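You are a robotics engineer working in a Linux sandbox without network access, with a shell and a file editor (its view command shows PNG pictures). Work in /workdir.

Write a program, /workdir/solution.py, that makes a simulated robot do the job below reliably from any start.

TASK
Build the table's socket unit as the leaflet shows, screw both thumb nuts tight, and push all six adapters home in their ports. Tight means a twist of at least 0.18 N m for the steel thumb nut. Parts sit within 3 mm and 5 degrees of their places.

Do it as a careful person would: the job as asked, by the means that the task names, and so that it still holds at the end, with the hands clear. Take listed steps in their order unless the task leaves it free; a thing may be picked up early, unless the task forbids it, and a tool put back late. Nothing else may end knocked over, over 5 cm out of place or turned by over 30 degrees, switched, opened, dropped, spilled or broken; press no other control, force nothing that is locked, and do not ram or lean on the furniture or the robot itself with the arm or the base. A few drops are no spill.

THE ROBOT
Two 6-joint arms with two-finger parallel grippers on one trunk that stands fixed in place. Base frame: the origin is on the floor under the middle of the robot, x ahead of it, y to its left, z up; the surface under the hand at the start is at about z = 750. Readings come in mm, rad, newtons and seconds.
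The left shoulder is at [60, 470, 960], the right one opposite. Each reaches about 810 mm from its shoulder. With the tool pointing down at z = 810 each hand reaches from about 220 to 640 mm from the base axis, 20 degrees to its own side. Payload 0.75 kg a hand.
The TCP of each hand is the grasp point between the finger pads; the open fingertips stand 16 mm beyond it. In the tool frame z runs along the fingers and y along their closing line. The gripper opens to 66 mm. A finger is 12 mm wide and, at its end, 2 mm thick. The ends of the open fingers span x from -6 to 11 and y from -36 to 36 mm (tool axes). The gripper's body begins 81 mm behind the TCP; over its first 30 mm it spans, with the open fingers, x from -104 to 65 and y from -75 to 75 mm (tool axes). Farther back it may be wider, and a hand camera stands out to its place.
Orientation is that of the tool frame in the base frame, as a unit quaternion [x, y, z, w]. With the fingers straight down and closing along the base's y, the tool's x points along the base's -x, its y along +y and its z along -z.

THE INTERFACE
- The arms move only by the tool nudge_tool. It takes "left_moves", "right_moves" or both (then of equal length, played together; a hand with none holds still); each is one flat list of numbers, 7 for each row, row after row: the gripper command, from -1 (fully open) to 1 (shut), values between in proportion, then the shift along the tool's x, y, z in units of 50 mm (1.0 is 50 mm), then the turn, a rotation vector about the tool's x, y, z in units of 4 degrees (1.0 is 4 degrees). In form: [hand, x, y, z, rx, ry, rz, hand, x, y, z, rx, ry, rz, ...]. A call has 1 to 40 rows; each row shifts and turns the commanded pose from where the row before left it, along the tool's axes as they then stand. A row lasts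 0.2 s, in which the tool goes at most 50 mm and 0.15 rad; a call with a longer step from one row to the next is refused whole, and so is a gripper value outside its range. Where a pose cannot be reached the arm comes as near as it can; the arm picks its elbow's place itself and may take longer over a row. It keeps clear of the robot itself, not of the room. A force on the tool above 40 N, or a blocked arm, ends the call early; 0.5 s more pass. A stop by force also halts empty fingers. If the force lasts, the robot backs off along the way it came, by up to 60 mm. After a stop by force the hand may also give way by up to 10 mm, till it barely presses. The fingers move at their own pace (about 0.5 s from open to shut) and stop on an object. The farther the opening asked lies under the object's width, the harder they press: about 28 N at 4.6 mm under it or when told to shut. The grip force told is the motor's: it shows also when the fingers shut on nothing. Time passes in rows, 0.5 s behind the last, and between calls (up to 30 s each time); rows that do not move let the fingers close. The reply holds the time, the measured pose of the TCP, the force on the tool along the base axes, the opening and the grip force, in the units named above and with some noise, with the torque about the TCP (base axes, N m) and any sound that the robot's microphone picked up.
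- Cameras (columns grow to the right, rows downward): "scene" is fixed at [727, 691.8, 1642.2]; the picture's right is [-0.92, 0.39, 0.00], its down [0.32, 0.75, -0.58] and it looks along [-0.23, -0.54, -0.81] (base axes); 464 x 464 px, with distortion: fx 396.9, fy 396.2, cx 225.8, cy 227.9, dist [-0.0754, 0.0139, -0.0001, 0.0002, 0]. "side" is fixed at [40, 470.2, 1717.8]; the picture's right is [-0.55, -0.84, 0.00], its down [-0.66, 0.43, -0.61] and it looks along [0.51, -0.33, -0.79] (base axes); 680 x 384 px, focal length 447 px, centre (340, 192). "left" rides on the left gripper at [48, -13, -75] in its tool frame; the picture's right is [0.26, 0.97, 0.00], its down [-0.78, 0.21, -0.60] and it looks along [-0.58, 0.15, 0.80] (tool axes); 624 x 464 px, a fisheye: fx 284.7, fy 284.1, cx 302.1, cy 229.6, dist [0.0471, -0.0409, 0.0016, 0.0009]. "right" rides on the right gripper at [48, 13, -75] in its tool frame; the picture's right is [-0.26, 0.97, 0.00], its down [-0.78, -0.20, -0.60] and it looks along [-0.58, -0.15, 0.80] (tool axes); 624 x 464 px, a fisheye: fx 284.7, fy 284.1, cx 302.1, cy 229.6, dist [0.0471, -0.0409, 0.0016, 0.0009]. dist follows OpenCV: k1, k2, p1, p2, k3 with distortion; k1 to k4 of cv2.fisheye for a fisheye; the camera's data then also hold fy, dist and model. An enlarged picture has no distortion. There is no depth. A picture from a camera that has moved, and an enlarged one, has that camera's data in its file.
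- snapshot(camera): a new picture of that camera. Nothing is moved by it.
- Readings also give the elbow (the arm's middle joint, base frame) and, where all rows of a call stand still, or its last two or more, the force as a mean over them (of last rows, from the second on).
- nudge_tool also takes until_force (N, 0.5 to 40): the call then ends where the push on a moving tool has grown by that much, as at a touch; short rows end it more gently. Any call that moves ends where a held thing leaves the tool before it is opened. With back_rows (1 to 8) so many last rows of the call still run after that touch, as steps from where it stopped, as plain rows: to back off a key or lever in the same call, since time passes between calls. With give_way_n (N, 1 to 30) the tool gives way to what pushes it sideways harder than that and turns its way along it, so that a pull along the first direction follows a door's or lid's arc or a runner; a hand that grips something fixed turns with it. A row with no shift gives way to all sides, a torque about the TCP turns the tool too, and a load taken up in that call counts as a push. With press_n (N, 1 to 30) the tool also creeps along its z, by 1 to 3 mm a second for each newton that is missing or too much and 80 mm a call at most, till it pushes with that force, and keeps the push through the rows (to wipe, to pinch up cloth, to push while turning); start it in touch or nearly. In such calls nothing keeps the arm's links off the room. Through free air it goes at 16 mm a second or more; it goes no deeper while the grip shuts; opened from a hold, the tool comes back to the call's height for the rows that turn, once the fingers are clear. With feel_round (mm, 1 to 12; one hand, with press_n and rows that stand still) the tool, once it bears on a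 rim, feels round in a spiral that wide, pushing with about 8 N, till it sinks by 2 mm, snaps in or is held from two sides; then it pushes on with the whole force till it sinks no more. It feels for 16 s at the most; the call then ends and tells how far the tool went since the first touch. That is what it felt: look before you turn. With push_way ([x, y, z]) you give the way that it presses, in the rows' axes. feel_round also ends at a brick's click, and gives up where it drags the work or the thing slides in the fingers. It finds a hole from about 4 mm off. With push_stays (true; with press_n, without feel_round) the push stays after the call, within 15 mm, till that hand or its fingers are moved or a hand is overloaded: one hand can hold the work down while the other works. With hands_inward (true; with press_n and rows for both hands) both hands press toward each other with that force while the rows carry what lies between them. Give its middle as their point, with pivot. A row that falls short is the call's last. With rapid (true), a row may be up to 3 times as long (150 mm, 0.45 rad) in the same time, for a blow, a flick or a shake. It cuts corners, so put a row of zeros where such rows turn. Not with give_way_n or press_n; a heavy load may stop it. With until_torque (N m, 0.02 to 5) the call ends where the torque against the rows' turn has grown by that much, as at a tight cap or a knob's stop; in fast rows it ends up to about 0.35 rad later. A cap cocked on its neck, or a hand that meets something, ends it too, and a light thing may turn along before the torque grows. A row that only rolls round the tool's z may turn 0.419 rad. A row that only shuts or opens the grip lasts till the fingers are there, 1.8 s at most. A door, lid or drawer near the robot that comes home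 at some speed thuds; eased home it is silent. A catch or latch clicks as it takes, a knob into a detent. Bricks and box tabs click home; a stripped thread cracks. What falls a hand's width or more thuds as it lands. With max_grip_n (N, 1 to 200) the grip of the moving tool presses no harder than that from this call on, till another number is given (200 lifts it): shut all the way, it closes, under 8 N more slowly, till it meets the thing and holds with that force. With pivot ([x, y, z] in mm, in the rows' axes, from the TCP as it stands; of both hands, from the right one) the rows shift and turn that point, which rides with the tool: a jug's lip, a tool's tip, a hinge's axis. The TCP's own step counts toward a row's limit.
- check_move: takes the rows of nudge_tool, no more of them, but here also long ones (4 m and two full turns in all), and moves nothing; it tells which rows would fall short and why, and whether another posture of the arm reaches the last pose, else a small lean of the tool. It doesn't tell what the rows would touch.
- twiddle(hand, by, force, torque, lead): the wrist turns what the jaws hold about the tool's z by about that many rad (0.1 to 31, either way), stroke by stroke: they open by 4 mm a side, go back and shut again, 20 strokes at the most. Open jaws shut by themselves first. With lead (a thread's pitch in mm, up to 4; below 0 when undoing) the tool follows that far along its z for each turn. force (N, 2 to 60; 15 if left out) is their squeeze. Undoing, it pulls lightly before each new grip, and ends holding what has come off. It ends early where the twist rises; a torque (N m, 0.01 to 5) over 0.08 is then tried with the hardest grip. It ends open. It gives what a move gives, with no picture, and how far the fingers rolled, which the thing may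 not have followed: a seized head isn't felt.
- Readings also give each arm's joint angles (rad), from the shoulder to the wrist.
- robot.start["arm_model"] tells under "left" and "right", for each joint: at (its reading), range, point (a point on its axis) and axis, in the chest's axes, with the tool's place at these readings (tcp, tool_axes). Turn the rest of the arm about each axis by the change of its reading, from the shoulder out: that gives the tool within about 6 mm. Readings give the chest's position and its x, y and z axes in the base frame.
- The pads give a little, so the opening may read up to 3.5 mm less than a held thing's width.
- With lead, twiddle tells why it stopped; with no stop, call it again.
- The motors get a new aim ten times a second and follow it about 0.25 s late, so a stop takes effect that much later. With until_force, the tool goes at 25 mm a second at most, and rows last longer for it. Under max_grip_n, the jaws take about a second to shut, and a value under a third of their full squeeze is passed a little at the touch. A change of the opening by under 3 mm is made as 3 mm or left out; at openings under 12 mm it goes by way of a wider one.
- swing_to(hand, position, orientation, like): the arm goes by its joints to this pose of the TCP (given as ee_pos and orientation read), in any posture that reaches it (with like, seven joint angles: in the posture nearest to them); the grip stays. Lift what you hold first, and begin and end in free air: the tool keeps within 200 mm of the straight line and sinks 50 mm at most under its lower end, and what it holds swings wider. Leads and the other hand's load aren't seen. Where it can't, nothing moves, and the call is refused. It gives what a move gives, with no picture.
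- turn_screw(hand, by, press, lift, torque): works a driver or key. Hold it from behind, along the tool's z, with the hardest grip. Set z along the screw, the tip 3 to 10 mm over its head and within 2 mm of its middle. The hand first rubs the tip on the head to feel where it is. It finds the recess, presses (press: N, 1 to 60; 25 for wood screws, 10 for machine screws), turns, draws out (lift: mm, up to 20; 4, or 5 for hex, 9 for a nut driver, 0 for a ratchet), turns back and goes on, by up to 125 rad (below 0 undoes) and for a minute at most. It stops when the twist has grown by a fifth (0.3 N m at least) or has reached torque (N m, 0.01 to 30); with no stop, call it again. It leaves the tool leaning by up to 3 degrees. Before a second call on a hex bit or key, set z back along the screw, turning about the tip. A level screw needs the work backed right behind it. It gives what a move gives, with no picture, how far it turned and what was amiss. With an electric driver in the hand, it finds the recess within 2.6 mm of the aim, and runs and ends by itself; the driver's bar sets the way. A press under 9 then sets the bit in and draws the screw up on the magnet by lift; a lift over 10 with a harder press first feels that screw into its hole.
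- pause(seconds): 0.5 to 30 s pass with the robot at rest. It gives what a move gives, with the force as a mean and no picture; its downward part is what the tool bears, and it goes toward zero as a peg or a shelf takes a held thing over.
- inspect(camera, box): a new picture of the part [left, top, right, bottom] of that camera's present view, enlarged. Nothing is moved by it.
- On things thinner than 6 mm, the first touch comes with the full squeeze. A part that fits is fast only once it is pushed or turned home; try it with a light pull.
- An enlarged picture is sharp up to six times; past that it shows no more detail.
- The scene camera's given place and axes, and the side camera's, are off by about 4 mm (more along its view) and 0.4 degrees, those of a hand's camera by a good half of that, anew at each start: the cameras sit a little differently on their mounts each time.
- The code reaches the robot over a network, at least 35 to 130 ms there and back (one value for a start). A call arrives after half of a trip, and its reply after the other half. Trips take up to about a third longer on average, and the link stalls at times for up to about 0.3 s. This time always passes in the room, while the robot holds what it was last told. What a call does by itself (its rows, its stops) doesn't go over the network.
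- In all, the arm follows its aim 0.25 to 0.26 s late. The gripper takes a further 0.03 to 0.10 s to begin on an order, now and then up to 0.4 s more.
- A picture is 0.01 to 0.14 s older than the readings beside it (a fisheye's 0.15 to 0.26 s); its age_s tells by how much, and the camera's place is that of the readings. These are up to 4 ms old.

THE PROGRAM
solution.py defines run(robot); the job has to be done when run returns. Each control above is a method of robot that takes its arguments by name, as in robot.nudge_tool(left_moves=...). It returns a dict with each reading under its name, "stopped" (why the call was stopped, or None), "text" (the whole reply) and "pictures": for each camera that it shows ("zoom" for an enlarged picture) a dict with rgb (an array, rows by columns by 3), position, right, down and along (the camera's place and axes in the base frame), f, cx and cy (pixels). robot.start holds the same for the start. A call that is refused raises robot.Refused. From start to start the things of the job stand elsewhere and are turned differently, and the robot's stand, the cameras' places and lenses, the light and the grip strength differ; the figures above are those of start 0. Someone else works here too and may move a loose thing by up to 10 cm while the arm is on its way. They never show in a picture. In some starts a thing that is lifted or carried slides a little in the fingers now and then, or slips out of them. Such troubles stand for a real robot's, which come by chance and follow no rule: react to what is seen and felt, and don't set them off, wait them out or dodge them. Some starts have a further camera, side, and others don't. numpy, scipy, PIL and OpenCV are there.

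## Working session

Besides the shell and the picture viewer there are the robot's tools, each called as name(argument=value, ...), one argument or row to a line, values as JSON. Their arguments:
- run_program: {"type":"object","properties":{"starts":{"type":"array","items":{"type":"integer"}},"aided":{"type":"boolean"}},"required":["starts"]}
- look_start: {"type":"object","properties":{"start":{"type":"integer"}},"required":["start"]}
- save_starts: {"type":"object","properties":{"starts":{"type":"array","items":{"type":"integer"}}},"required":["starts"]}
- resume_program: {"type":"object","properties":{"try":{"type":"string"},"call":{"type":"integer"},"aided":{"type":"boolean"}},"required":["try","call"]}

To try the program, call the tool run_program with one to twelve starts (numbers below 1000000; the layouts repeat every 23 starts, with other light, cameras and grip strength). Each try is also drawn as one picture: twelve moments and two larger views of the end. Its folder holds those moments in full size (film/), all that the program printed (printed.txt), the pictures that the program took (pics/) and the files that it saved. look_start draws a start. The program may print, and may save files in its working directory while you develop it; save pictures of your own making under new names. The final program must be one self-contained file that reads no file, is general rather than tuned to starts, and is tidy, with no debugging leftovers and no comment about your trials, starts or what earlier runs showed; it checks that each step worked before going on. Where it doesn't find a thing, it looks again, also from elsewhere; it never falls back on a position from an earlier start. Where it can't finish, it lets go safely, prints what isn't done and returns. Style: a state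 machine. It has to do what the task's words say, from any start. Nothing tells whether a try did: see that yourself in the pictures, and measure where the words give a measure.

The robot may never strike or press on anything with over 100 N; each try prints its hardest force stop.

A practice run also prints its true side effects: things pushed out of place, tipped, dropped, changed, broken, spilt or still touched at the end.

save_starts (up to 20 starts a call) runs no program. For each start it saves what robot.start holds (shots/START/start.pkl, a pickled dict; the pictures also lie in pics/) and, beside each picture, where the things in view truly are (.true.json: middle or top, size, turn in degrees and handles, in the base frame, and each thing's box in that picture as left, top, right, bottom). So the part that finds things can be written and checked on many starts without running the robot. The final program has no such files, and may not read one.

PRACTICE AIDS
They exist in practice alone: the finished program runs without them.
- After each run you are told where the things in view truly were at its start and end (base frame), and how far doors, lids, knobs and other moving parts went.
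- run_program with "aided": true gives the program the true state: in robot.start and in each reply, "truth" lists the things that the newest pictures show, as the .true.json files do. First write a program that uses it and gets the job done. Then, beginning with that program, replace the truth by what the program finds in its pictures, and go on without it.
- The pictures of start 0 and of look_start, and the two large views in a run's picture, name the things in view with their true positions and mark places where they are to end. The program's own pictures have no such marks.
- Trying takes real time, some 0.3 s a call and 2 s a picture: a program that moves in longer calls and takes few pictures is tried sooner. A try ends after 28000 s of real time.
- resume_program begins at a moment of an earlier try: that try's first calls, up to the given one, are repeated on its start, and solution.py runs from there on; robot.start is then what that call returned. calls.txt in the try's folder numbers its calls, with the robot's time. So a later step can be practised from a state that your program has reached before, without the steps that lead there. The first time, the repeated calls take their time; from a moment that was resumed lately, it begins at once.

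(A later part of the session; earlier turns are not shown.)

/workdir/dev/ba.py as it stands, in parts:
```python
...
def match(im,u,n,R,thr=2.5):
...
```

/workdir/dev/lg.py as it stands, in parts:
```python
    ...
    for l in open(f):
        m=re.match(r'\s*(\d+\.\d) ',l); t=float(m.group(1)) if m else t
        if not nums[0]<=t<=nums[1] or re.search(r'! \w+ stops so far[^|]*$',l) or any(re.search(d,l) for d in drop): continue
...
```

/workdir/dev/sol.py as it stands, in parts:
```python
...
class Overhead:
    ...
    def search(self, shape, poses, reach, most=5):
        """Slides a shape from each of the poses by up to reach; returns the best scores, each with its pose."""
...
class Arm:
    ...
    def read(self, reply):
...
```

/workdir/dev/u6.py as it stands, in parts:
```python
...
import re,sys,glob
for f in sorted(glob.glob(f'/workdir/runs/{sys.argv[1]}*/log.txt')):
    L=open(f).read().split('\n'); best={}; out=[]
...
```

View /workdir/v/m.png

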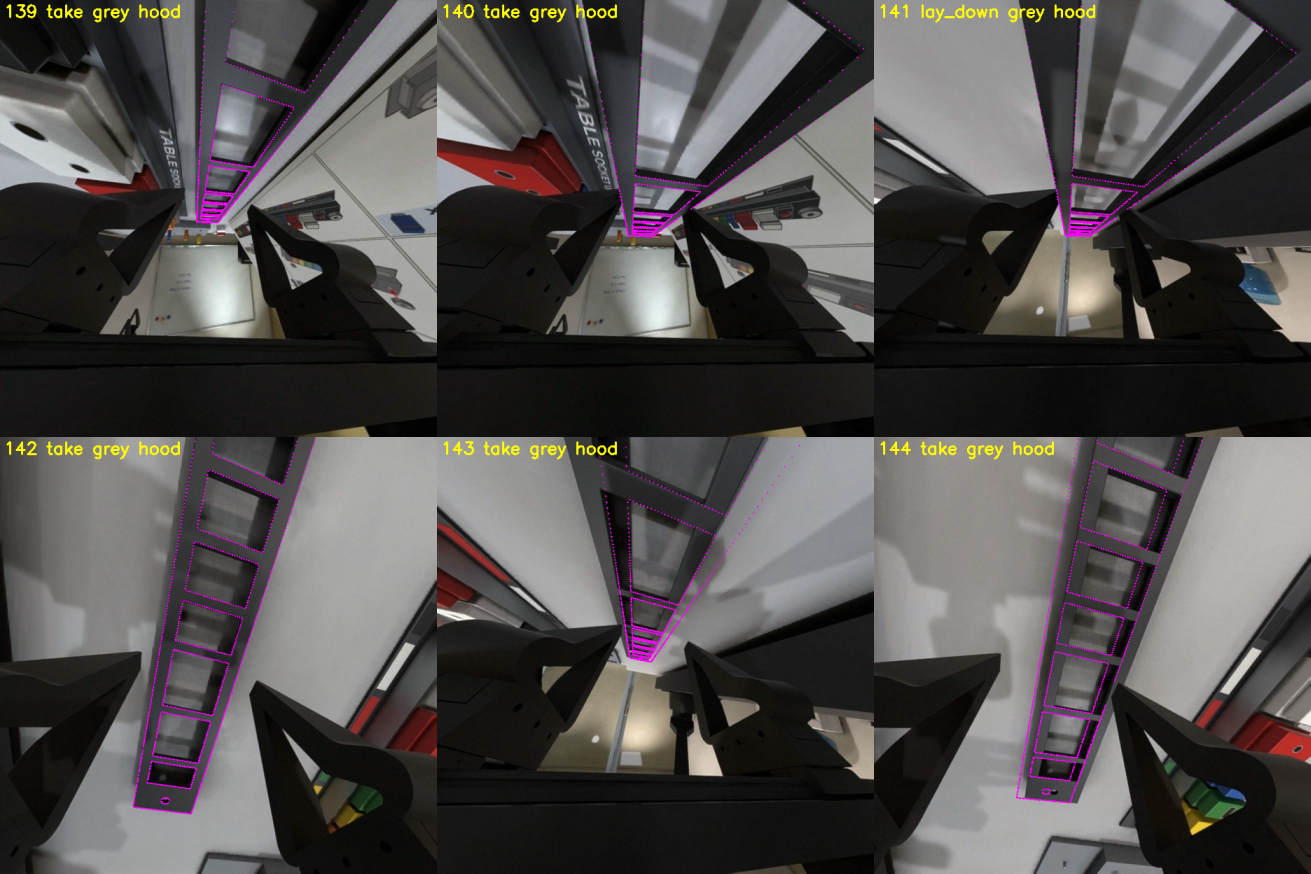

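```bash
cd /workdir && cat src/70_bench.py src/75_lookout.py
```

```text
# ---------------------------------------------------------------- what stands on the table, and moving among it

PARKED = np.array([0.2, -0.3, 1.75, 0.0, 1.5, 0.3])
HOUSING_BOXES = [((-162.4, -44.8, 0), (162.4, 44.8, 3.5)), ((-153.5, -26.2, 0), (153.5, 26.2, RIM))] + [
    ((x - half, -half, 0), (x + half, half, top))
    for x in (-STUD_X, STUD_X) for half, top in ((6.5, COLLAR_TOP), (3.0, STUD_TOP))]
HOUSING_CORNERS = box_corners((-162, -45, 0), (162, 45, RIM))
TRUNK = (np.eye(4), (-300, -330, TABLE_Z), (125, 330, 1300))
UNSURVEYED = (np.eye(4), (340, -600, TABLE_Z), (900, 600, TABLE_Z + 80))
LOW_THINGS = (np.eye(4), (200, -600, TABLE_Z), (900, 600, TABLE_Z + 38))
BACK_OF_TABLE = (np.eye(4), (660, -330, TABLE_Z), (900, 330, TABLE_Z + 350))
LEAFLET_BOXES = [(shift(y=150) @ turn(X, -rad(15)), (-195, 0, 0), (195, 20, 340)), (np.eye(4), (-195, 150, 0), (195, 345, 5))]


class Trouble(Exception):
    """A step didn't work out and has to be thought over. Its weight tells how much patience it uses up."""

    def __init__(self, text, weight=1):
        super().__init__(text)
        self.weight = weight


class Bench:
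    """Knows where things are, and takes the hands and cameras to them."""

    def __init__(self, robot):
        self.rig = Rig(robot)
        self.arms, self.calibration = self.rig.arms, self.rig.calibration
        self.parts, self.trays = all_parts(), all_trays()
        self.housing_shape = housing_shape()
        self.fixtures = [BACK_OF_TABLE]
        self.surveyed = False

    @property
    def housing(self):
        return self.calibration.housing

    def part(self, colour, kind):
        return next(part for part in self.parts if (part.colour, part.kind) == (colour, kind))

    def lying(self, *skip):
        held = [arm.load for arm in self.arms]
        return [part for part in self.parts if part.pose is not None and part not in skip and part not in held]

    def fixed_boxes(self):
        return self.fixtures + [TRUNK] + [(self.housing, *box) for box in HOUSING_BOXES if self.housing is not None]

    def known(self, *skip):
        return self.lying(*skip) + [tray for tray in self.trays if tray.pose is not None and tray not in skip]

    def obstacles(self, *skip, more=()):
        boxes = [box for thing in self.known(*skip) for box in thing.placed_boxes()]
        return Obstacles([*self.fixed_boxes(), *boxes, *more] + [UNSURVEYED] * (not self.surveyed))

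    def solids(self, *skip):
        """What can hide a part from a camera."""
        return box_solids(self.fixed_boxes(), -0.4) + [planes for thing in self.known(*skip) for planes in thing.solids()]

    @staticmethod
    def hold(arm):
        """The pose of the held part in the tool's axes."""
        return arm.mount @ arm.load_in_view

    def balls(self, arm):
        balls = hand_balls(arm.opening)
        if arm.load is not None:
            own = arm.load.balls
            balls = np.r_[balls, np.c_[apply(self.hold(arm), own[:, :3]), own[:, 3]]]
        return balls

    def travel(self, arm, goal, rest=1):
        """Takes a hand to a pose, or to joint angles, once the other hand is out of the way."""
        for other in self.arms:
            if other is not arm and np.abs(other.joints - PARKED).max() > 0.2:
                self.swing(other, PARKED, 0)
        self.swing(arm, arm.joints_for(goal) if goal.shape == (4, 4) else goal, rest)

    def swing(self, arm, joints, rest):
        """Goes high over the table where it can. A hand that is hemmed in rises first."""
        if np.isnan(joints).any():
            raise Blocked("a pose is out of reach")
        for _ in range(3):
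            for obstacles in (self.obstacles(more=[LOW_THINGS]), self.obstacles()):
                stops = route(arm, arm.joints, joints, obstacles, self.balls(arm))
                if stops is not None:
                    self.rig.follow(arm, [q for a, b in zip(stops, stops[1:]) for q in self.rig.sweep(arm, a, b)], rest)
                    return
            self.rig.glide(arm, moved(arm.tool, (0, 0, 30)), 15)
        raise Blocked("no clear way was found")

    def spots(self, part, aside=False):
        """Poses in which a part can be laid down on the bare table, to be taken anew or to be out of the way."""
        obstacles, hood = self.obstacles(part), part.kind == "hood"
        places = np.array([shift(x, y, TABLE_Z + 8) for x in range(270, 421, 25) for y in range(-300, 301, 25)])
        reach = balls_filling((-45, -175, -8), (45, 175, 8), 8) if hood else np.array([(0, 0, 0, part.radius + 12)])
        obstacles.table = False
        gaps = obstacles.gaps(places, reach, 30)
        wishes = [(330, 90), (330, -90)] if hood else [(310, 0), (310, 90), (310, -90), (310, 220), (310, -220)]
        if aside:
            wishes = [(300, 300), (300, -300)]
        costs = [np.linalg.norm(places[:, :2, 3] - wish, axis=1) - 4 * gaps + 1e4 * (gaps < 0) for wish in wishes]
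        points = {tuple(places[cost.argmin(), :2, 3]) for cost in costs if cost.min() < 5e3}
        faces = [ON_FRONT, ON_BACK] if part.kind == "plug" else [UPRIGHT]
        if part.kind == "module" and part.pose is not None and part.pose[2, 2] < -0.5:
            faces += [ON_LEFT, ON_RIGHT]
        yaws = (-90, 90) if hood else (0,) if part.kind == "nut" else range(0, 360, 30)
        return [part.resting(face, x, y, rad(yaw)) for face in faces for x, y in sorted(points) for yaw in yaws]

    def neighbours(self, part, reach):
        """The loose parts that lie within reach of a part, the nearest first."""
        own = Obstacles(part.placed_boxes(), table=False)
        gaps = {other: own.gaps(other.pose, other.balls, reach)[0] for other in self.lying(part) if other.in_housing is None}
        return sorted((other for other in gaps if gaps[other] < reach), key=gaps.get)

    def fit_housing(self, picture, solids=(), least=0.6):
        """Where the housing lies as this picture sees it; the calibration learns from that."""
        solids = [*solids, *(planes for part in self.lying() for planes in part.solids())]
        fit = fit_shape(picture, self.housing_shape, self.housing, picture.housing_doubt, solids)
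        if fit.support < 0.88:
            afresh = self.fit_by_labels(picture, solids)
            if afresh.support > max(fit.support + 0.08, 0.8):
                fit = afresh
                if self.surveyed:
                    self.housing_may_have_slid(10.0, 30.0)
        if fit.support < least or fit.count < 40:
            return None
        seen = inverse(picture.pose) @ fit.pose
        self.learn_housing(picture, fit)
        return picture.pose @ seen

    def fit_by_labels(self, picture, solids):
        fits = [fit_shape(picture, self.housing_shape, guess, spread(guess, (5, 5, 4), (8, 8, 25)), solids)
                for guess in label_rows(picture, TABLE_Z)]
        return max([NO_FIT] + [fit for fit in fits if fit.count > 150], key=lambda fit: fit.support)

    def housing_may_have_slid(self, degrees, mm):
        self.calibration.restart(self.housing, degrees, mm)

    def learn_housing(self, picture, fit):
        self.calibration.add(picture, fit)
        for part in self.parts:
            if part.in_housing is not None:
                part.pose = self.housing @ part.in_housing

    def fit_part(self, picture, part, poses, reach, degrees=(1.0, 1.0, 4.0), depth=3.0, most=3, fine=False):
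        """The best fit of a part that lies within reach of one of the poses, which share their middle."""
        solids, middle = self.solids(part), apply(poses[0], part.middle)
        view = Overhead(picture, middle, 1.6 * part.radius + reach, part.radius / (80 if fine else 36), solids)
        fits = [NO_FIT._replace(pose=poses[0])]
        for _, pose in view.search(part.shape, poses, reach, most):
            middle = apply(pose, part.middle)
            ray = np.r_[0, 0, 0, depth * unit(middle - picture.pose[:3, 3])]
            doubt = spread(shift(*middle), degrees, 0.03 * part.radius) + np.outer(ray, ray)
            fits.append(fit_shape(picture, part.shape, pose, doubt, solids, tries=16))
        return max(fits, key=lambda fit: fit.support)

    def look_again(self, arm, part, reach=14):
        """Fits a part near where it was, from where the hand is. Tells whether it is there."""
        corners = part.middle + (1 + reach / part.radius) * (part.corners - part.middle)
        picture = self.rig.picture(arm, apply(part.pose, corners))
        angles = (0, -2, 2) if part.kind == "hood" else (0, -10, 10)
        fit = self.fit_part(picture, part, [part.turned(part.pose, Z, rad(angle)) for angle in angles], reach)
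        if fit.support > 0.5:
            part.pose = fit.pose
        return fit.support > 0.5

    def fit_load(self, picture, others=()):
        """Fits the held part: at first as if it had hardly moved in the fingers, at last as if it had slid or swung."""
        arm, part, solids = picture.arm, picture.arm.load, self.solids()
        pads = picture.pose @ inverse(arm.mount) @ shift(z=PAD)
        poses = [picture.pose @ guess for guess in (arm.load_in_view, *others)]
        ribs_show = part.kind == "hood" and poses[0][2, 3] > TABLE_Z + 35
        ribs = [poses[0] @ shift(x=mm) for mm in (-6, -3, 3, 6) if ribs_show]
        ways = [way - (way @ pads[:3, 1]) * pads[:3, 1] for way in (-Z, pads[:3, 2])]
        slid = [moved(pads @ turn(Y, rad(angle)) @ inverse(pads) @ poses[0], step) for angle in (0, -15, 15, -30, 30)
                for step in (0 * Z, *(mm * way for way in ways for mm in (6, 13)))]
        tight, loose = spread(pads, (0.7, 2.0, 0.7), (1.5, 0.8, 1.5)), spread(pads, (3.0, 12.0, 3.0), (4.0, 1.0, 4.0))
        score, best = -1.0, NO_FIT
        for guesses, doubt, handicap, enough in ((poses, tight, 0.0, 1.0), (ribs, tight, 0.01, 0.72), (poses, loose, 0.1, 0.66),
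                                                 (slid, loose / 3, 0.22, 0.0)):
            for guess in guesses:
                fit = fit_shape(picture, part.shape, guess, doubt, solids, widest=90)
                if fit.support - handicap > score and fit.count >= 0.6 * best.count:
                    score, best = fit.support - handicap, fit
            if score > enough:
                break
        if best.support > 0.45:
            arm.load_in_view = inverse(picture.pose) @ best.pose
        return best

    def load_solids(self, picture):
        return [planes_in(picture.pose @ picture.arm.load_in_view, planes) for planes in picture.arm.load.shape.solids]
# ---------------------------------------------------------------- finding things

WORK_AREA = (250, -600, TABLE_Z + 20), (830, 600, TABLE_Z + 20)
LABEL_PLACES = [(490, 0), (490, 110), (490, -110), (570, 0), (410, 0)]


def tone_map(rgb, tone):
    """From 0 to 1: how well colours suit a part."""
    hue, depth = hue_and_depth(rgb)
    if tone in HUES:
        return likeness(hue, depth, tone)
    value, plain = rgb.mean(-1), np.clip((0.3 - depth) / 0.1, 0, 1)
    if tone == "white":
        return plain * np.clip((value - 1.08) / 0.15, 0, 1)
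    return plain if tone == "steel" else np.clip((0.62 - value) / 0.15, 0, 1)


def local_mean(values, weights, sigma):
    blurred = [cv2.GaussianBlur(image.astype(np.float32), (0, 0), sigma) for image in (values * weights, weights)]
    return blurred[0] / (blurred[1] + 0.05)


def promising_spots(view, part, free, most):
    """The free points of a view from above that look most like the part, with table round them."""
    size, value = min(0.25 * part.radius, 16) / view.step, view.rgb.mean(2)
    plain = tone_map(view.rgb, "steel")
    table = local_mean(plain * (value > 0.45), free, 25 / view.step)
    if part.kind == "nut":
        tone = 3.5 * np.sqrt(np.abs(cv2.cornerMinEigenVal(np.minimum(value, 1.5), 7))) * local_mean(plain, free, 2 * size) ** 3
        score = local_mean(tone, free, size)
    else:
        tone = tone_map(view.rgb, part.tone)
        score = local_mean(tone, free, size) - local_mean(tone, free, 0.75 * part.radius / view.step)
    whole = cv2.erode(view.seen.astype(np.uint8), np.ones((13, 13), np.uint8))
    score *= whole * np.clip((table - 0.15) / 0.25, 0, 1)
    points, weights, score, spots = view.points[free], tone[free] ** 2, score[free], []
    while len(spots) < most and score.max(initial=0) > 0.28:
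        peak = spot = points[score.argmax()]
        for _ in range(5):
            close = np.linalg.norm(points - spot, axis=1) < 1.1 * part.radius
            spot = np.average(points[close], axis=0, weights=weights[close] + 1e-6)
        spots.append(spot)
        score[close | (np.linalg.norm(points - peak, axis=1) < 20)] = 0
    return spots


def body_points(part, pose):
    low, high = part.shape.boxes[0]
    return apply(pose, grid(0.8 * low + 0.2 * high, 0.2 * low + 0.8 * high, 0.2 * part.radius))


def looks_like(picture, part, pose, solids):
    """Whether the picture has a part's colour where it would be in this pose, but not round it."""
    def colours_at(points):
        colours = picture.colours(picture.pixels(points)[None])[0][picture.shows(points, solids)]
        return colours * (1.2 if part.tone == "white" else 1)

    inside = colours_at(body_points(part, pose))
    outside = colours_at(apply(pose, part.middle) + 1.2 * part.radius * np.c_[WAYS, np.zeros(len(WAYS))])
    if len(inside) == 0 or tone_map(inside, part.tone).mean() < 0.45:
        return False
    if part.tone not in HUES or len(outside) == 0:
        return True
    as_bright = outside.max(1) > 0.65 * np.median(inside.max(1))
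    return (tone_map(outside, part.tone) * as_bright).mean() < 0.25


def enough_support(part):
    """The share of its edges that has to be found before a part counts as recognised."""
    return 0.64 if part.tone in HUES else 0.74 if part.kind == "nut" else 0.85


class Lookout(Bench):
    """Finds the housing and the parts with the hands' cameras."""

    def go_to_view(self, arm, poses, costs):
        """Takes a hand to the cheapest of the poses that is clear, and returns its number."""
        costs = costs + 0.12 * effort(arm.joints, arm.joints_for(poses))
        index = first_clear(poses, costs, self.obstacles(), self.balls(arm), 22)
        if index is None:
            raise Blocked("no viewpoint is clear")
        self.travel(arm, poses[index])
        return index

    def find_housing(self, arm):
        """Looks for the housing's row of labels."""
        for x, y in LABEL_PLACES:
            poses, ways = viewpoints(arm, np.array([x, y * arm.side, TABLE_Z]), 330, 0.45)
            self.go_to_view(arm, poses, 1.2 * ways[:, 2] + 0.36 * np.abs((poses @ arm.mount)[:, 0, 0]))
            picture = self.rig.picture(arm)
            best = self.fit_by_labels(picture, [planes for part in self.lying() for planes in part.solids()])
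            if best.support > 0.7:
                if self.housing is None:
                    self.calibration.restart(shift(*best.pose[:2, 3], TABLE_Z) @ turn(Z, heading(best.pose[:3, 0])))
                self.learn_housing(picture, best)
                return
        raise Trouble("the housing wasn't found")

    def calibrate(self, arm):
        """Looks at the housing from the places that tell most about this arm's errors."""
        self.find_housing(arm)
        sightings, visited = 0, [arm.joints]
        for _ in range(8):
            poses, ways = viewpoints(arm, apply(self.housing, (-50 * arm.side, 0, 15)), 240)
            poses = poses[ways[:, 2] < -0.6]
            joints = arm.joints_for(poses)
            gains = np.array([self.calibration.gain(arm, angles) for angles in joints])
            again = sum(effort(earlier, joints) < 1.0 for earlier in visited)
            self.go_to_view(arm, poses, 5 * again - gains)
            visited.append(arm.joints)
            picture = self.rig.picture(arm, apply(self.housing, HOUSING_CORNERS))
            sightings += self.fit_housing(picture, least=0.84) is not None
            if sightings == 4:
                break
        self.fixtures = [(self.housing @ pose, low, high) for pose, low, high in LEAFLET_BOXES]

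    def overviews(self, arm, cells):
        """Tool poses over the table, and how well each shows each of the cells."""
        targets = grid((330, -120 * arm.side, TABLE_Z), (730, 480 * arm.side, TABLE_Z), 140)
        poses = np.concatenate([viewpoints(arm, target, 330, 0.45)[0][::7] for target in targets])
        camera, solids = arm.camera, box_solids(self.fixtures)
        fingers = [planes_in(inverse(arm.mount), planes) for planes in finger_solids(FULL_OPENING)]
        rims = (cells[:, None] + 30 * np.array([X, -X, Y, -Y])).reshape(-1, 3)
        qualities = []
        for pose in poses @ arm.mount:
            local, rays = apply(inverse(pose), rims), pose[:3, 3] - cells
            seen = camera.inside(camera.project(local), 20) & ~hidden(np.zeros(3), local, fingers)
            seen = seen.reshape(-1, 4).all(1) & ~hidden(pose[:3, 3], cells, solids)
            distance = np.linalg.norm(rays, axis=1)
            qualities.append(seen * np.clip((rays[:, 2] / distance - 0.5) / 0.25, 0, 1) * np.clip((560 - distance) / 160, 0, 1))
        return poses, np.array(qualities)

    def look_for(self, parts, near=None, views=14):
        """Goes from view to view over the table, at first round a point, till the parts are found."""
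        cells = grid(*WORK_AREA, 58)
        wish = np.where(cells[:, 0] > 340, 1.0, 0.15)
        if near is not None:
            wish = 0.1 * wish + 4 * np.exp(-((cells - near)[:, :2] ** 2).sum(1) / 120 ** 2)
        options = {arm: self.overviews(arm, cells) for arm in self.arms}
        last = None
        for _ in range(views):
            if all(part.pose is not None for part in parts):
                break
            arm = max(self.arms, key=lambda arm: (options[arm][1] @ wish).max() * (1.6 if arm is last else 1))
            poses, qualities = options[arm]
            arm.set_grip(FULL_OPENING)
            gains = qualities @ wish
            index = self.go_to_view(arm, poses, -3 * gains / gains.max())
            self.search_view(arm)
            wish, last = wish * (1 - 0.9 * qualities[index]), arm
            qualities[np.linalg.norm(poses[:, :3, 3] - poses[index, :3, 3], axis=1) < 50] *= 0.3

    def search_view(self, arm):
        """Takes a closer look at each spot in view that may be a missing part."""
        picture = self.rig.picture(arm)
        view, tried = Overhead(picture, (540, 0, TABLE_Z + 1), 620, 2.0), []
        for part in sorted(self.missing(), key=lambda part: (part.tone not in HUES, part.kind != "hood", part.kind == "nut")):
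            for spot in promising_spots(view, part, self.unexplained(view), 2):
                if part.pose is None and not any(tone == part.tone and norm(spot - other) < 20 for tone, other in tried):
                    tried.append((part.tone, spot))
                    self.identify(arm, spot, [other for other in self.missing() if other.tone == part.tone])

    def unexplained(self, view):
        """The cells of a view from above that are seen well, and show nothing known."""
        rays = view.points - view.picture.pose[:3, 3]
        near = (np.linalg.norm(rays, axis=2) < 560) & (unit(rays)[..., 2] < -0.5)
        near &= ((view.points > np.subtract(WORK_AREA[0], 50)) & (view.points < np.add(WORK_AREA[1], 40))).all(2)
        boxes = self.fixed_boxes() + [box for part in self.lying() for box in part.placed_boxes()]
        return near & (cv2.erode(view.shown(box_solids(boxes, 2)).astype(np.uint8), np.ones((5, 5), np.uint8)) > 0)

    def missing(self):
        return [part for part in self.parts if part.pose is None and all(arm.load is not part for arm in self.arms)]

    def identify(self, arm, spot, parts):
        """Finds out which of the parts, if any, lies between the camera and a spot of the table."""
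        middle = toward(spot, (arm.tool @ arm.mount)[:3, 3], TABLE_Z + 25)
        half = max(1.5 * part.radius + 18 for part in parts)
        part, fit = self.recognise(self.rig.picture(arm, middle + half * np.array([X, -X, Y, -Y])), spot, parts)
        if part is not None:
            part.pose, part.sure = fit.pose, False
        return part

    def recognise(self, picture, spot, parts):
        """The part that fits best over a spot, with its fit. The likelier ways of lying are tried first."""
        best, solids = (0.0, None, NO_FIT), self.solids()
        for rank in range(3):
            for part in {part.kind: part for part in reversed(parts)}.values():
                poses = [moved(pose, toward(spot, picture.pose[:3, 3], apply(pose, part.middle)[2]) * (1, 1, 0))
                         for pose in part.ways_of_lying()[rank]]
                if poses:
                    fit = self.fit_lying(picture, part, poses, leaning=rank == 1)
                    margin = fit.support - enough_support(part) - (0.0, 0.04, 0.12)[rank]
                    if margin > best[0] and fit.count > 25 and looks_like(picture, part, fit.pose, solids):
                        best = (margin, part, fit)
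            if best[1] is not None and (best[2].support > 0.88 or best[1].kind != "plug"):
                break
        _, part, fit = best
        if part is None or picture.shows(body_points(part, fit.pose), solids).mean() < (0.5 if part.kind == "hood" else 0.7):
            return None, NO_FIT
        return part, fit

    def fit_lying(self, picture, part, poses, leaning):
        reach, degrees = 0.6 * part.radius + 10, (7.0, 7.0, 4.0) if leaning else (0.7, 0.7, 4.0)
        fit = self.fit_part(picture, part, poses, reach, degrees, 4.0, 5)
        if part.kind == "hood" and fit.support > 0.5:
            fit = self.fit_part(picture, part, [fit.pose, fit.pose @ HALF_TURN], reach, degrees, 4.0, fine=True)
        return fit

    def go_near(self, part):
        """Takes the nearer hand to where its camera has a clear and close view of a part."""
        arm = min(self.arms, key=lambda arm: norm(arm.shoulder - part.centre))
        options = [viewpoints(arm, part.centre, distance + 0.7 * part.radius, 0.45) for distance in (170, 220, 280)]
        poses, ways = (np.concatenate(rows) for rows in zip(*options))
        poses, ways = poses[ways[:, 2] < -0.6], ways[ways[:, 2] < -0.6]
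        eyes = (poses @ arm.mount)[:, :3, 3]
        costs = np.linalg.norm(eyes - part.centre, axis=1) / 80 + ((ways[:, 2] + 0.88) / 0.15) ** 2
        for point in body_points(part, part.pose)[::7]:
            costs += 0.3 * hidden(point, eyes, self.solids(part))
        arm.set_grip(FULL_OPENING)
        self.go_to_view(arm, poses, costs)
        return arm

    def in_plain_view(self, arm, part):
        camera = arm.tool @ arm.mount
        ray, corners = part.centre - camera[:3, 3], apply(part.pose, part.middle + 1.3 * (part.corners - part.middle))
        local = apply(inverse(camera), corners)
        fingers = [planes_in(inverse(arm.mount), planes) for planes in finger_solids(arm.opening)]
        return (norm(ray) < 260 + part.radius and unit(ray)[2] < -0.7 and arm.camera.inside(arm.camera.project(local), 20).all()
                and not hidden(np.zeros(3), local, fingers).any()
                and hidden(camera[:3, 3], body_points(part, part.pose), self.solids(part)).mean() < 0.1)

    @staticmethod
    def in_reach_of_view(arm, part):
        return part.kind != "hood" and norm(apply(arm.tool, (0, 0, HOVER)) - part.centre) < 45

    def confirm(self):
        """Recognises each newly found part once more from close by, and forgets it if it isn't there."""
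        while doubtful := [part for part in self.lying() if not part.sure]:
            first = max(doubtful, key=lambda part: part.centre[1])
            arm = self.go_near(first)
            for part in doubtful:
                if part is first or self.in_plain_view(arm, part):
                    spot, part.pose = toward(part.centre, (arm.tool @ arm.mount)[:3, 3], TABLE_Z), None
                    found = self.identify(arm, spot, [other for other in self.missing() if other.tone == part.tone])
                    if found is not None:
                        found.sure = True

    def find(self, parts, near=None):
        for _ in range(3):
            if any(part.pose is None for part in parts):
                self.look_for(parts, near)
                self.confirm()

    def survey(self):
        self.find(self.parts)
        for tray in self.trays:
            tray.place_under(self.lying())
        self.surveyed = True
```

```bash
cd /workdir && python3 dev/lg.py 030_start94 1590 1650; python3 dev/lg.py 030_start96 1790 2065 -housing -crept | head -90
```

```text
== 030_start94
1592.2 ! went [1.7 1.2 -1]
1592.2 feel rel [1 -3.2 7.1] r[0.7 -0.1 -2.0] F [3 3 11]
1596.9 crept [0.1 0.8 1.8] [0.3 -0.2 0.2] rel [1 -0.1 23.8] r[-0.1 -0.3 0.1]
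1596.9 #214 load sup 0.69 n 49 change [-1.7 -0.2 0.5] r[-0.4 3.1 -0.1] w 9.9 T[512 49 845] y-88 t11
1596.9 #215 housing [0 0.1 0] r[0.0 0 -0.0]
1596.9 seat rel [1.2 0.1 24.7] r[-0.1 2.8 0.7]
1598.7 crept [0.5 0.1 -1.1] [-0.3 0.2 -0.3] rel [0 -0.4 16.9] r[0.1 0.3 -0.2]
1599.7 crept [-0.6 -0.5 -2.7] [-0.1 0.1 -0.2] rel [-0.6 0.6 12.3] r[0.1 0.1 -0.2]
1600.5 crept [0 0.4 0.9] [0.2 0 -0.1] rel [0.4 0 13] r[-0.0 -0.1 -0.1]
1601.9 crept [0.3 1.1 1.6] [0.3 -0.1 0] rel [1.2 -0.3 9.6] r[-0.0 -0.3 0.0]
1603.7 press 3 rel [2.6 -2.2 8.4] r[-0.0 -0.8 -0.3] F [10 7 4]
1605.5 press 6 rel [2.3 -2.4 8.2] r[0.1 -0.8 -0.5] F [1 1 8]
1607.3 press 9 rel [2.4 -2.5 8.1] r[0.0 -1 -0.4] F [6 4 10]
1610.9 crept [1.2 1.2 3.5] [0.5 -0.4 0] rel [1.4 -1.4 25.6] r[-0.4 -0.5 -0.0]
1610.9 #216 load sup 0.76 n 50 change [-0.2 -0.1 0.4] r[-0.3 2.0 -0.1] w 9.9 T[514 48 846] y-89 t8
1610.9 #217 housing None
1610.9 seat rel [1.1 -1.5 25.4] r[-0.4 1.5 0.3]
1612.7 crept [0 -0.6 -2.8] [-0.3 0.2 -0.4] rel [-0.8 0 15.1] r[0.2 0.2 -0.4]
1613.5 crept [-1.5 -0.3 -0.3] [0.1 0.2 0.2] rel [-0.3 1.7 14.7] r[0.2 -0.1 0.2]
1614.5 crept [-0.1 -0.7 0.6] [0.2 0 0.1] rel [-0.6 0.1 12.6] r[0.0 -0.2 0.1]
1615.9 crept [1.4 -0.2 0.8] [0.1 -0.1 0.1] rel [-0.2 -1.4 8.8] r[-0.0 -0.1 0.0]
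1617.7 press 3 rel [0.8 -2.6 8.9] r[-0.4 -0.4 -0.0] F [-1 -2 6]
1619.5 press 6 rel [0.7 -2.8 8.7] r[-0.1 -0.4 -0.3] F [-7 -6 10]
1621.3 press 9 rel [1 -2.9 8.6] r[0.0 -0.5 -0.2] F [-8 -6 13]
1638.1 ! went [0.7 1.7 -1.2]
1638.1 feel rel [2.6 -2.9 7.1] r[0.0 -0.3 1.2] F [1 1 11]
1642.8 crept [-0.1 -0.1 -0.4] [-0.2 0 0] rel [-0.2 0.1 21.5] r[0.0 0.2 -0.0]
1642.8 #218 load sup 0.83 n 51 change [1 0.4 -2.7] r[1.0 8.9 1.4] w 9.9 T[512 46 843] y-89 t12
1642.8 #219 housing None
1642.8 seat rel [-6.3 0.5 21.6] r[0.5 9.2 -1.5]
1642.8 TROUBLE the green plug has shifted in the fingers
1642.8 [974] RECOVER green plug
1644.7 #220 load sup 0.84 n 51 change [0 0 0] r[-0.0 0.1 -0.0] w 9.9 T[509 45 854] y-88 t12
1644.7 TROUBLE no way was found to handle the green plug
1644.7 [976] RECOVER green plug
1644.7 #221 load sup 0.84 n 45 change [0 0 0] r[-0.0 -0.0 -0.0] w 9.9 T[509 45 854] y-88 t12
1644.7 TROUBLE no way was found to handle the green plug
1644.7 [977] RECOVER green plug
1644.7 #222 load sup 0.82 n 51 change [0 0 0] r[0.0 0 0.0] w 9.9 T[509 45 854] y-88 t12
1644.7 TROUBLE no way was found to handle the green plug
1644.7 [978] RECOVER green plug
1644.7 #223 load sup 0.83 n 51 change [0 0 0] r[0.0 -0.0 0.0] w 9.9 T[509 45 855] y-88 t12
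1644.7 TROUBLE no way was found to handle the green plug
1644.7 [979] RECOVER green plug
1644.7 #224 load sup 0.84 n 51 change [0 0 0] r[0.0 0.0 0] w 9.9 T[509 45 855] y-88 t12
1644.7 TROUBLE no way was found to handle the green plug
1644.7 [980] RECOVER green plug
1644.7 #225 load sup 0.86 n 51 change [0 0 0] r[0 0 -0.0] w 9.9 T[509 45 855] y-88 t12
1644.7 TROUBLE no way was found to handle the green plug
1644.7 [981] RECOVER green plug
1644.7 #226 load sup 0.86 n 51 change [0 0 0] r[0.0 0.0 0.0] w 9.9 T[509 45 855] y-88 t12
1644.7 TROUBLE no way was found to handle the green plug
1644.7 [982] RECOVER green plug
1644.7 #227 load sup 0.85 n 45 change [0 0 0] r[-0.0 -0.0 -0.0] w 9.9 T[509 45 856] y-88 t12
1644.7 TROUBLE no way was found to handle the green plug
1644.7 [983] RECOVER green plug
1644.7 #228 load sup 0.85 n 45 change [0 0 0] r[-0.0 -0.0 -0.0] w 9.9 T[509 45 856] y-88 t12
1644.7 TROUBLE no way was found to handle the green plug
1644.7 [984] RECOVER green plug
1644.7 #229 load sup 0.86 n 51 change [0 0 0] r[0.0 0.0 0.0] w 9.9 T[509 45 856] y-88 t12
1644.7 TROUBLE no way was found to handle the green plug
1644.7 [985] RECOVER green plug
1644.7 #230 load sup 0.84 n 51 change [0 0 0] r[0.0 -0.0 -0.0] w 9.9 T[509 45 856] y-88 t12
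1644.7 TROUBLE no way was found to handle the green plug
1644.7 [986] GIVE_UP green plug
1644.7 #231 load sup 0.84 n 50 change [0 0 0] r[0.0 0.0 -0.0] w 9.9 T[509 45 856] y-88 t12
== 030_start96
1790.4 #216 load sup 0.76 n 59 change [0.1 0 -0.1] r[0.0 0.1 0.3] w 9.9 T[565 -148 870] y-91 t1
1793.5 #217 load sup 0.73 n 58 change [-0.1 -0.1 0.2] r[-0.0 0.1 0.1] w 9.9 T[565 -147 842] y-90 t1
1793.5 seat rel [1.6 0.3 21.3] r[0.1 0.1 -0.2]
1800.8 press 3 rel [0 0 6] r[0 -0.2 0.0] F [-1 0 8]
1802.6 press 6 rel [-0.1 0.1 5.7] r[0.1 -0.2 0.1] F [-7 -3 10]
1804.5 press 9 rel [-0.1 -0.5 4.1] r[0.2 -0.1 0.1] F [6 3 14]
1806.3 ! nudge_tool heard: snap
1806.3 press 10 rel [0 -0.1 -1] r[0.2 -0.3 -0.0] F [-7 -3 14]
1806.3 #219 load sup 0.70 n 58 change [-0.1 0 0.2] r[-0.0 0.2 -0.0] w 9.9 T[565 -149 820] y-90 t0
1806.3 seat rel [0.3 0.5 -1.1] r[0.3 -0.1 -0.0]
1811.7 [1056] CHECK green plug
1811.7 #222 green plug sup 0.61 n 74 moved [-0.2 -1.9 0.7] [-1.8 0.2 -0.2] T[565 -149 821] y-90 t0
1811.7 #222 height 0 T[565 -149 821] y-90 t0
1811.7 [1058] TAKE yellow plug right w17 15L>15L to [559 -184]
1815.9 #223 yellow plug sup 0.55 n 58 moved [-0.0 0.1 0.1] [0.2 0.1 -1.4] T[654 -445 788] y-90 t0
1821.2 shut 18.1 31.1
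1824.2 #224 load sup 0.69 n 71 change [-0.9 -0.5 -1.4] r[-2.8 1.6 -0.4] w 18.1 T[654 -446 834] y-92 t2
1824.2 [1067] INSERT yellow plug right w17 17L>17L to [559 -184]
1828.7 #225 load sup 0.69 n 78 change [0.2 0 -0.3] r[-0.3 -0.0 0.1] w 18.1 T[566 -182 865] y-1 t2
1831.6 #226 load sup 0.59 n 88 change [0 0.8 -0.1] r[-0.5 -0.1 -0.1] w 18.1 T[563 -185 839] y-1 t2
1831.6 #227 load sup 0.72 n 75 change [0.1 -0.7 -0.1] r[-1.2 0.0 -0.9] w 18.1 T[563 -185 839] y-1 t2
1831.6 seat rel [-2.1 2.7 22.8] r[1.9 0.2 1.4]
1839.5 press 3 rel [0 1.2 10.2] r[0.3 -0.4 -0.3] F [-4 -2 8]
1841.3 press 6 rel [0 1 10] r[0.1 -0.4 -0.5] F [3 0 12]
1843.2 press 9 rel [0.1 0.9 9.9] r[0.1 -0.4 -0.5] F [5 2 17]
1860 ! went [2.3 -0.7 -0.9]
1860 feel rel [-1.1 -1 9.2] r[1.1 -0.2 -1.2] F [1 1 11]
1864.8 #229 load sup 0.66 n 79 change [-0.6 0.4 0] r[-0.0 -0.4 -0.3] w 17.9 T[564 -183 844] y-3 t5
1864.8 seat rel [1.1 0.4 27.6] r[-0.2 -0.4 0.6]
1872.2 press 3 rel [0.3 1.4 10.4] r[0.2 -0.0 -0.1] F [-2 -1 8]
1874 press 6 rel [0.4 1.3 10.3] r[0.3 -0.2 -0.2] F [1 1 11]
1875.9 press 9 rel [0.2 1.4 10.2] r[0.3 -0.3 -0.2] F [-1 0 13]
1892.8 ! went [3.7 -1.4 -0.8]
1892.8 feel rel [-1.4 -2 9.1] r[1.6 0.3 -0.7] F [1 1 11]
1898.1 #231 load sup 0.67 n 79 change [-0.1 0.1 -0.3] r[0.1 -0.2 -0.2] w 17.9 T[564 -182 843] y-4 t4
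1898.1 seat rel [1.8 1.2 26.5] r[-0.2 -0.3 0.3]
1905.2 press 3 rel [-0.9 0.6 9.5] r[0.2 -0.0 -0.0] F [6 2 8]
1907 press 6 rel [-1 0.6 9.5] r[0.2 -0.0 0.0] F [-8 -3 8]
1908.8 press 9 rel [-1 0.5 9.3] r[0.3 -0.3 -0.0] F [1 1 13]
1925.7 ! went [-0.5 -0.5 0]
1925.7 feel rel [-1.4 1 9.3] r[0.2 -0.2 -1.1] F [3 1 11]
1930.9 #233 load sup 0.64 n 81 change [0 0 -0.1] r[0.1 0.0 -0.0] w 17.9 T[564 -184 842] y-4 t4
1930.9 seat rel [-0.4 1.3 25.8] r[0.1 0.0 -0.0]
1938.5 press 3 rel [0.6 1.4 9.5] r[-0.0 -0.2 0.1] F [-13 -6 5]
1940.3 press 6 rel [0.6 1.2 9.4] r[-0.0 -0.2 0.1] F [-10 -5 9]
1942.2 press 9 rel [0.8 1.1 9.3] r[0.0 -0.3 0.1] F [2 1 13]
1959 ! went [-0.4 -0.5 -0.1]
1959 feel rel [0.3 1.2 9.2] r[-0.3 -0.3 -1.1] F [3 1 11]
1964.3 #235 load sup 0.62 n 79 change [0 0.1 0] r[0.2 0.0 -0.0] w 17.9 T[565 -184 843] y-4 t5
1964.3 seat rel [0.1 -1.4 26.9] r[-0.6 -0.3 -0.1]
1971.7 press 3 rel [0.3 0.9 9.8] r[0.2 0 0.1] F [-12 -6 4]
1973.6 press 6 rel [0.5 0.7 9.5] r[0.1 -0.0 0.1] F [-1 0 9]
1975.4 press 9 rel [0.5 0.5 9.5] r[0.2 -0.2 -0.0] F [2 1 13]
1992.2 ! went [-0.4 -0.4 -0.1]
1992.2 feel rel [0.1 0.9 9.5] r[-0.0 -0.2 -1.1] F [4 1 11]
1997.3 #237 load sup 0.69 n 75 change [0 0 -0.1] r[0.2 0.0 0.0] w 17.9 T[564 -183 843] y-3 t4
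1997.3 seat rel [0.5 1.2 26.8] r[0 0.1 0.1]
2004.5 press 3 rel [-0.2 1 9.4] r[0.1 -0.3 -0.1] F [-4 -2 6]
2006.4 press 6 rel [-0.2 0.9 9.3] r[0.0 -0.2 0.0] F [-9 -5 8]
2008.2 press 9 rel [-0.2 0.8 9.1] r[0.1 -0.3 -0.1] F [-9 -4 12]
2025 ! went [-0.6 -0.5 -0.1]
2025 feel rel [-0.6 1.3 9.3] r[-0.0 -0.3 -0.9] F [3 1 11]
2030.3 #239 load sup 0.68 n 73 change [0 0 -0.1] r[-0.0 0.0 0] w 17.9 T[563 -185 840] y-3 t3
2030.3 seat rel [-1.2 1.9 23.8] r[0.2 0.3 0.2]
2037.2 press 3 rel [1.6 1.9 10.2] r[0.1 -0.4 0.1] F [-12 -5 5]
2039.1 press 6 rel [1.7 1.8 10.1] r[0.1 -0.4 0.0] F [-10 -5 10]
2040.9 press 9 rel [1.6 1.7 9.9] r[0.3 -0.4 -0.0] F [-10 -5 13]
2057.8 ! went [2.9 -1 -0.7]
2057.8 feel rel [0.5 -0.7 9.2] r[1.2 -0.5 -0.0] F [0 0 11]
2057.8 TROUBLE the yellow plug doesn't go in
2057.8 [1166] RECOVER yellow plug
2060.5 #241 load sup 0.63 n 80 change [-0.2 0.2 -0.2] r[0.3 -0.3 0.1] w 17.9 T[565 -183 851] y-4 t3
2060.5 [1169] INSERT yellow plug right w17 16L>16L to [558 -185]
2062.8 #242 load sup 0.68 n 73 change [0.3 -0.2 -0.3] r[-0.2 0.5 0.2] w 17.9 T[565 -184 866] y-3 t4
```

```bash
cd /workdir && cat > dev/st.py <<'EOF'
"st.py RUNprefix: per-run summary of inserts that needed more than one attempt, pulls, end"
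import sys,re,glob
for f in sorted(glob.glob(f'/workdir/runs/{sys.argv[1]}*/log.txt'),key=lambda f:int(re.search(r'start(\d+)',f).group(1))):
    L=open(f).read().split('\n'); out=[]; cur=None; pulls=[]; t=0
    def close():
        if cur and (cur[2]>1 or cur[3]): out.append(f"{cur[0]}@{cur[1]:.0f}:{cur[2]}a{cur[3]}f")
    for l in L:
        m=re.match(r'\s*(\d+\.\d) ',l); t=float(m.group(1)) if m else t
        m=re.search(r'\] ([A-Z_]+) ?(\w+ \w+)?',l)
        if m and re.search(r'\[\d+\] [A-Z]',l):
            if cur: cur[2]-=1
            close(); cur=[m.group(2).replace(' module','M').replace(' plug','P').replace(' nut','N'),t,0,0] if m.group(1)=='INSERT' else None
            if m.group(1)=='PRESS_HOME': out.append('HOME-'+m.group(2).split()[0])
            if m.group(1)=='TIGHTEN': pulls.append('|')
        if cur and '    seat ' in l: cur[2]+=1
        if cur and '    feel ' in l: cur[3]+=1
        m=re.search(r'PULL (-?\d+)',l)
        if m: pulls.append(m.group(1))
    print(f.split('/')[-2][4:],f'{t:.0f}s',' '.join(out),' PULLS',' '.join(pulls))
EOF
python3 dev/st.py 030_; cat src/85_nuts.py; sed -n 1,60p src/20_shapes.py
```

```text
start92 968s redM@224:1a1f blueM@288:1a1f yellowM@394:1a1f orangeM@517:1a1f orangeM@571:1a1f  PULLS 
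start93 1778s blackM@182:1a1f whiteM@248:1a1f redM@331:1a1f blueM@407:1a1f greenM@488:1a1f yellowM@578:1a1f orangeM@645:1a1f leftN@1102:2a2f greenP@1656:1a1f  PULLS | 25 30 | 30 29
start94 1669s blackM@166:1a1f greenM@330:1a1f yellowM@413:1a1f orangeM@452:2a0f rightN@593:1a1f leftN@979:1a1f greenP@1492:5a4f  PULLS | 29 27 | 23 27
start95 1716s redM@279:2a0f blueM@330:2a1f greenM@383:3a0f orangeM@530:1a1f rightN@664:1a1f blueP@1533:2a1f orangeP@1668:1a1f  PULLS | 26 26 | 24 25
start96 4665s blackM@175:2a1f redM@340:1a1f blueM@428:2a0f greenM@512:1a1f leftN@1135:1a1f blueP@1742:1a1f yellowP@1824:6a7f yellowP@2060:6a7f yellowP@2295:6a7f yellowP@2528:6a7f yellowP@2763:6a7f yellowP@2999:6a7f yellowP@3233:6a7f yellowP@3468:6a7f yellowP@3706:6a7f yellowP@3941:6a7f yellowP@4176:6a7f yellowP@4410:6a7f  PULLS | 32 28 | 22 26
start97 1724s blackM@151:2a0f redM@239:1a1f yellowM@416:2a2f orangeM@527:2a1f grey hood@620:1a1f grey hood@715:1a1f blueP@1562:1a1f  PULLS | 31 33 | 27 30
start98 1687s blackM@214:2a1f blueM@343:2a1f greenM@399:2a1f greenP@1545:1a1f orangeP@1635:1a1f  PULLS | 31 34 | 32 33
start99 1254s blackM@204:1a1f whiteM@242:1a1f greenM@358:2a1f yellowM@442:1a1f orangeM@517:2a1f grey hood@674:1a2f  PULLS | 6 26 25
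start100 1594s blackM@165:2a0f whiteM@220:1a1f redM@267:1a1f blueM@329:1a1f greenM@368:1a1f yellowM@414:1a1f orangeM@500:2a0f greenP@1466:2a0f  PULLS | 27 30 | 25 28
start101 1819s blackM@161:2a1f redM@292:1a1f blueM@462:2a1f greenM@515:2a1f yellowM@611:2a1f grey hood@767:1a2f redP@1623:2a0f  PULLS | 36 31 | 28 25
start102 1598s grey hood@554:1a1f rightN@600:1a1f leftN@937:2a1f orangeP@1544:1a1f  PULLS | 29 35 | 27 15 30 30
start103 1852s redM@249:3a3f greenM@409:1a1f yellowM@494:1a1f rightN@694:1a1f greenP@1506:6a7f greenP@1734:1a1f  PULLS | 25 31 | 27 27
# ---------------------------------------------------------------- screwing the thumb nuts down

STROKE_STEP = 7.5
NUT_PLAY = 2 * NUT_RADIUS + 9
TIGHT, FIRM = 0.18, 0.25


def twist_felt(arm):
    """The torque against a clockwise turn of the tool, with the wrist's own friction in it."""
    return float(-arm.torque @ arm.tool[:3, 2])


class Fitter(Hands):
    """Turns a nut stroke by stroke. Where the hand can't stand upright over a stud, it circles it aslant."""

    def stroke_for(self, nut):
        """An arm, and a row of its tool's poses that turns clockwise round a nut on its stud."""
        obstacles, stud = self.obstacles(nut), self.housing @ shift(*nut.seats[0][:2, 3])
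        best = (np.inf, None, None)
        for arm, tilt, tips in itertools.product(self.arms, range(-40, 41, 5), (5.0, 9.0)):
            level = ROOF_TOP + tips + (16 - PAD) * np.cos(rad(tilt)) + 5.5 * np.sin(rad(abs(tilt)))
            tools = np.array([stud @ pinch((0, 0, level), yaw, tilt) for yaw in np.arange(360, -181, -STROKE_STEP)])
            room = arm.room_left(ways_in_and_out(tools)).min(1)
            room[room > 0] *= obstacles.gaps(tools[room > 0], hand_balls(NUT_PLAY), 5) > 1
            joints = arm.joints_for(tools)
            for count in (17, 13, 11, 9, 7):
                rooms, rows = sliding_window_view(room, count).min(1), sliding_window_view(joints, count, 0)
                even = (rooms > 0.01) & (np.nan_to_num(np.abs(np.diff(rows)), nan=9).max((1, 2)) < 0.4)
                costs = ((tilt / 25) ** 2 + np.exp(-np.abs(rooms) / 0.08) + 14 / count + 0.08 * tips
                         + 8 * np.ptp(rows[:, 1], axis=1))
                first = np.where(even, costs, np.inf).argmin()
                if even[first] and costs[first] < best[0]:
                    best = (costs[first], arm, tools[first:first + count])
        if best[1] is None:
            raise Trouble(f"the {nut.name} is out of reach")
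        return best[1:]

    def grip_nut(self, arm, nut, tool, way_there):
        """Comes down on the nut from the end of a way, and shuts the fingers on it."""
        down = [arm.joints_for(moved(tool, (0, 0, height))) for height in (5, 3, 1.5, 0.5, 0)]
        self.rig.follow(arm, [*way_there, *down])
        self.rig.set_opening(arm, 0)
        if abs(arm.opening + PAD_GIVE - 2 * NUT_RADIUS) > 2:
            if arm.opening < 2 * HUB_RADIUS - 5:
                nut.lose(nut.centre)
            self.rig.set_opening(arm, NUT_PLAY)
            raise Trouble(f"the fingers missed the {nut.name}")

    def run_down(self, arm, tools):
        """Makes one stroke. Returns the twist at its end, or None if a rising twist has stopped it."""
        path = list(arm.joints_for(tools))
        stopped = self.rig.wind(arm, path[0], path[1:], 3.0, 1, until_torque=0.15)
        return None if stopped else twist_felt(arm)

    def pull_tight(self, arm, tools, friction):
        """Turns on in small steps, over a whole ridge of the knurl, till the twist is firm. Returns its highest."""
        before, twists, highest = arm.joints_for(tools[0]), [0.0], 0.0
        for step in np.arange(1, 12) * 3 / STROKE_STEP:
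            joints = arm.joints_for(between(tools[int(step)], tools[int(step) + 1], step % 1))
            if self.rig.wind(arm, before, [joints], 4.0, 2):
                break
            twists.append(twist_felt(arm) - friction)
            before, highest = joints, max(highest, np.mean(twists[-2:]))
            if highest > FIRM:
                break
        return highest

    def tighten(self, nut):
        """Turns a nut down its stud till two pulls in a row find it tight. Returns the arm that did it."""
        rig = self.rig
        arm, tools = self.stroke_for(nut)
        arm.set_grip(NUT_PLAY)
        self.travel(arm, tools[0] @ shift(z=-HOVER))
        housing = self.fit_housing(rig.picture(arm, apply(self.housing, HOUSING_CORNERS)))
        if housing is not None:
            tools = housing @ inverse(self.housing) @ tools
        raised = shift(z=7) @ tools
        rig.glide(arm, raised[0] @ shift(z=-18), 20)
        way_there = rig.line(arm, arm.tool, raised[0], 8)
        free_twists, bearing, tight_pulls = [0.08], False, 0
        for _ in range(round(11 * 360 / STROKE_STEP / (len(tools) - 1))):
            self.grip_nut(arm, nut, tools[0], way_there)
            friction = np.median(free_twists)
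            if bearing:
                twist = self.pull_tight(arm, tools, friction)
                bearing, tight_pulls = twist > 0.6 * TIGHT, (tight_pulls + 1) * (twist >= TIGHT)
            else:
                twist = self.run_down(arm, tools)
                bearing = twist is None or twist > friction + 0.15
                free_twists += [] if bearing else [twist]
            reached = np.abs(arm.joints_for(tools) - arm.joints).max(1).argmin()
            if bearing or not arm.aim_known:
                rig.sync(arm)
            rig.set_opening(arm, NUT_PLAY)
            if tight_pulls == 2:
                self.back_off(arm)
                self.housing_may_have_slid(2.0, 4.0)
                return arm
            way_there = list(arm.joints_for(raised[reached::-1]))
        raise Trouble(f"the {nut.name} doesn't get tight", 4)
# ---------------------------------------------------------------- shapes of the things

HUES = {"red": 358, "orange": 24, "yellow": 48, "green": 128, "blue": 218}
TINTS = ["any", "dark", "light", *HUES]
WAYS = np.array([(np.cos(angle), np.sin(angle)) for angle in np.arange(16) * np.pi / 8])


class Shape:
    """A thing as the cameras see it: points along its edges, and the solids that hide them."""

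    def __init__(self, spacing):
        self.spacing = spacing
        self.solids = []
        self.boxes = []
        self._rows, self._corners = [], []

    def _add(self, point, along, face_a, face_b, radius, flat, tint):
        self._rows.append(np.r_[point, unit(along), face_a, face_b, radius, flat, TINTS.index(tint)])

    def edge(self, a, b, face_a, face_b, tint="any", radius=0.0, flat=False, trim=0.0):
        """An edge between two faces. A flat one is the border of a mark: face_b points out of it."""
        a, b = np.array(a, float), np.array(b, float)
        a, b = a + trim * unit(b - a), b - trim * unit(b - a)
        count = max(2, round(norm(b - a) / self.spacing))
        for k in range(count):
            self._add(a + (b - a) * (k + 0.5) / count, b - a, face_a, face_b, radius, flat, tint)

    def mark(self, x, y, half_x, half_y, z, tint="any", trim=0.3):
        """A rectangle on a face that looks up."""
        for side in (-1, 1):
            self.edge((x - half_x, y + side * half_y, z), (x + half_x, y + side * half_y, z),
                      Z, side * Y, tint, flat=True, trim=trim)
            self.edge((x + side * half_x, y - half_y, z), (x + side * half_x, y + half_y, z),
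                      Z, side * X, tint, flat=True, trim=trim)

    def ring(self, x, y, z, radius, tint="any", count=12, face=Z, flat=True):
        for angle in np.arange(count) * 2 * np.pi / count:
            out = np.array([np.cos(angle), np.sin(angle), 0])
            self._add(np.array([x, y, z]) + radius * out, np.cross(Z, out), face, out, 0, flat, tint)

    def rod(self, x, y, z0, z1, radius, tint="any", solid=True):
        """The two outlines of an upright cylinder."""
        for side in (-1, 1):
            self.edge((x, y, z0), (x, y, z1), 0 * Z, 0 * Z, tint, radius=side * radius)
        if solid:
            self.solid((x - 0.7 * radius, y - 0.7 * radius, z0), (x + 0.7 * radius, y + 0.7 * radius, z1))

    def band(self, width, depth, z0, z1, radius, tint):
        """A stripe round an upright box of that tint."""
        x, y = width / 2, depth / 2
        for (z, out), side in itertools.product(((z0, Z), (z1, -Z)), (-1, 1)):
            self.edge((radius - x, side * y, z), (x - radius, side * y, z), side * Y, out, tint, flat=True)
            self.edge((side * x, radius - y, z), (side * x, y - radius, z), side * X, out, tint, flat=True)

    def solid(self, low, high):
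        self.solids.append(box_planes(np.add(low, 0.05), np.subtract(high, 0.05)))

    def block(self, low, high, tint="any", radius=0.0, foot=True):
        """A box whose edges are rounded by radius."""
        limits = np.array([np.add(low, radius), np.subtract(high, radius)], float)
```

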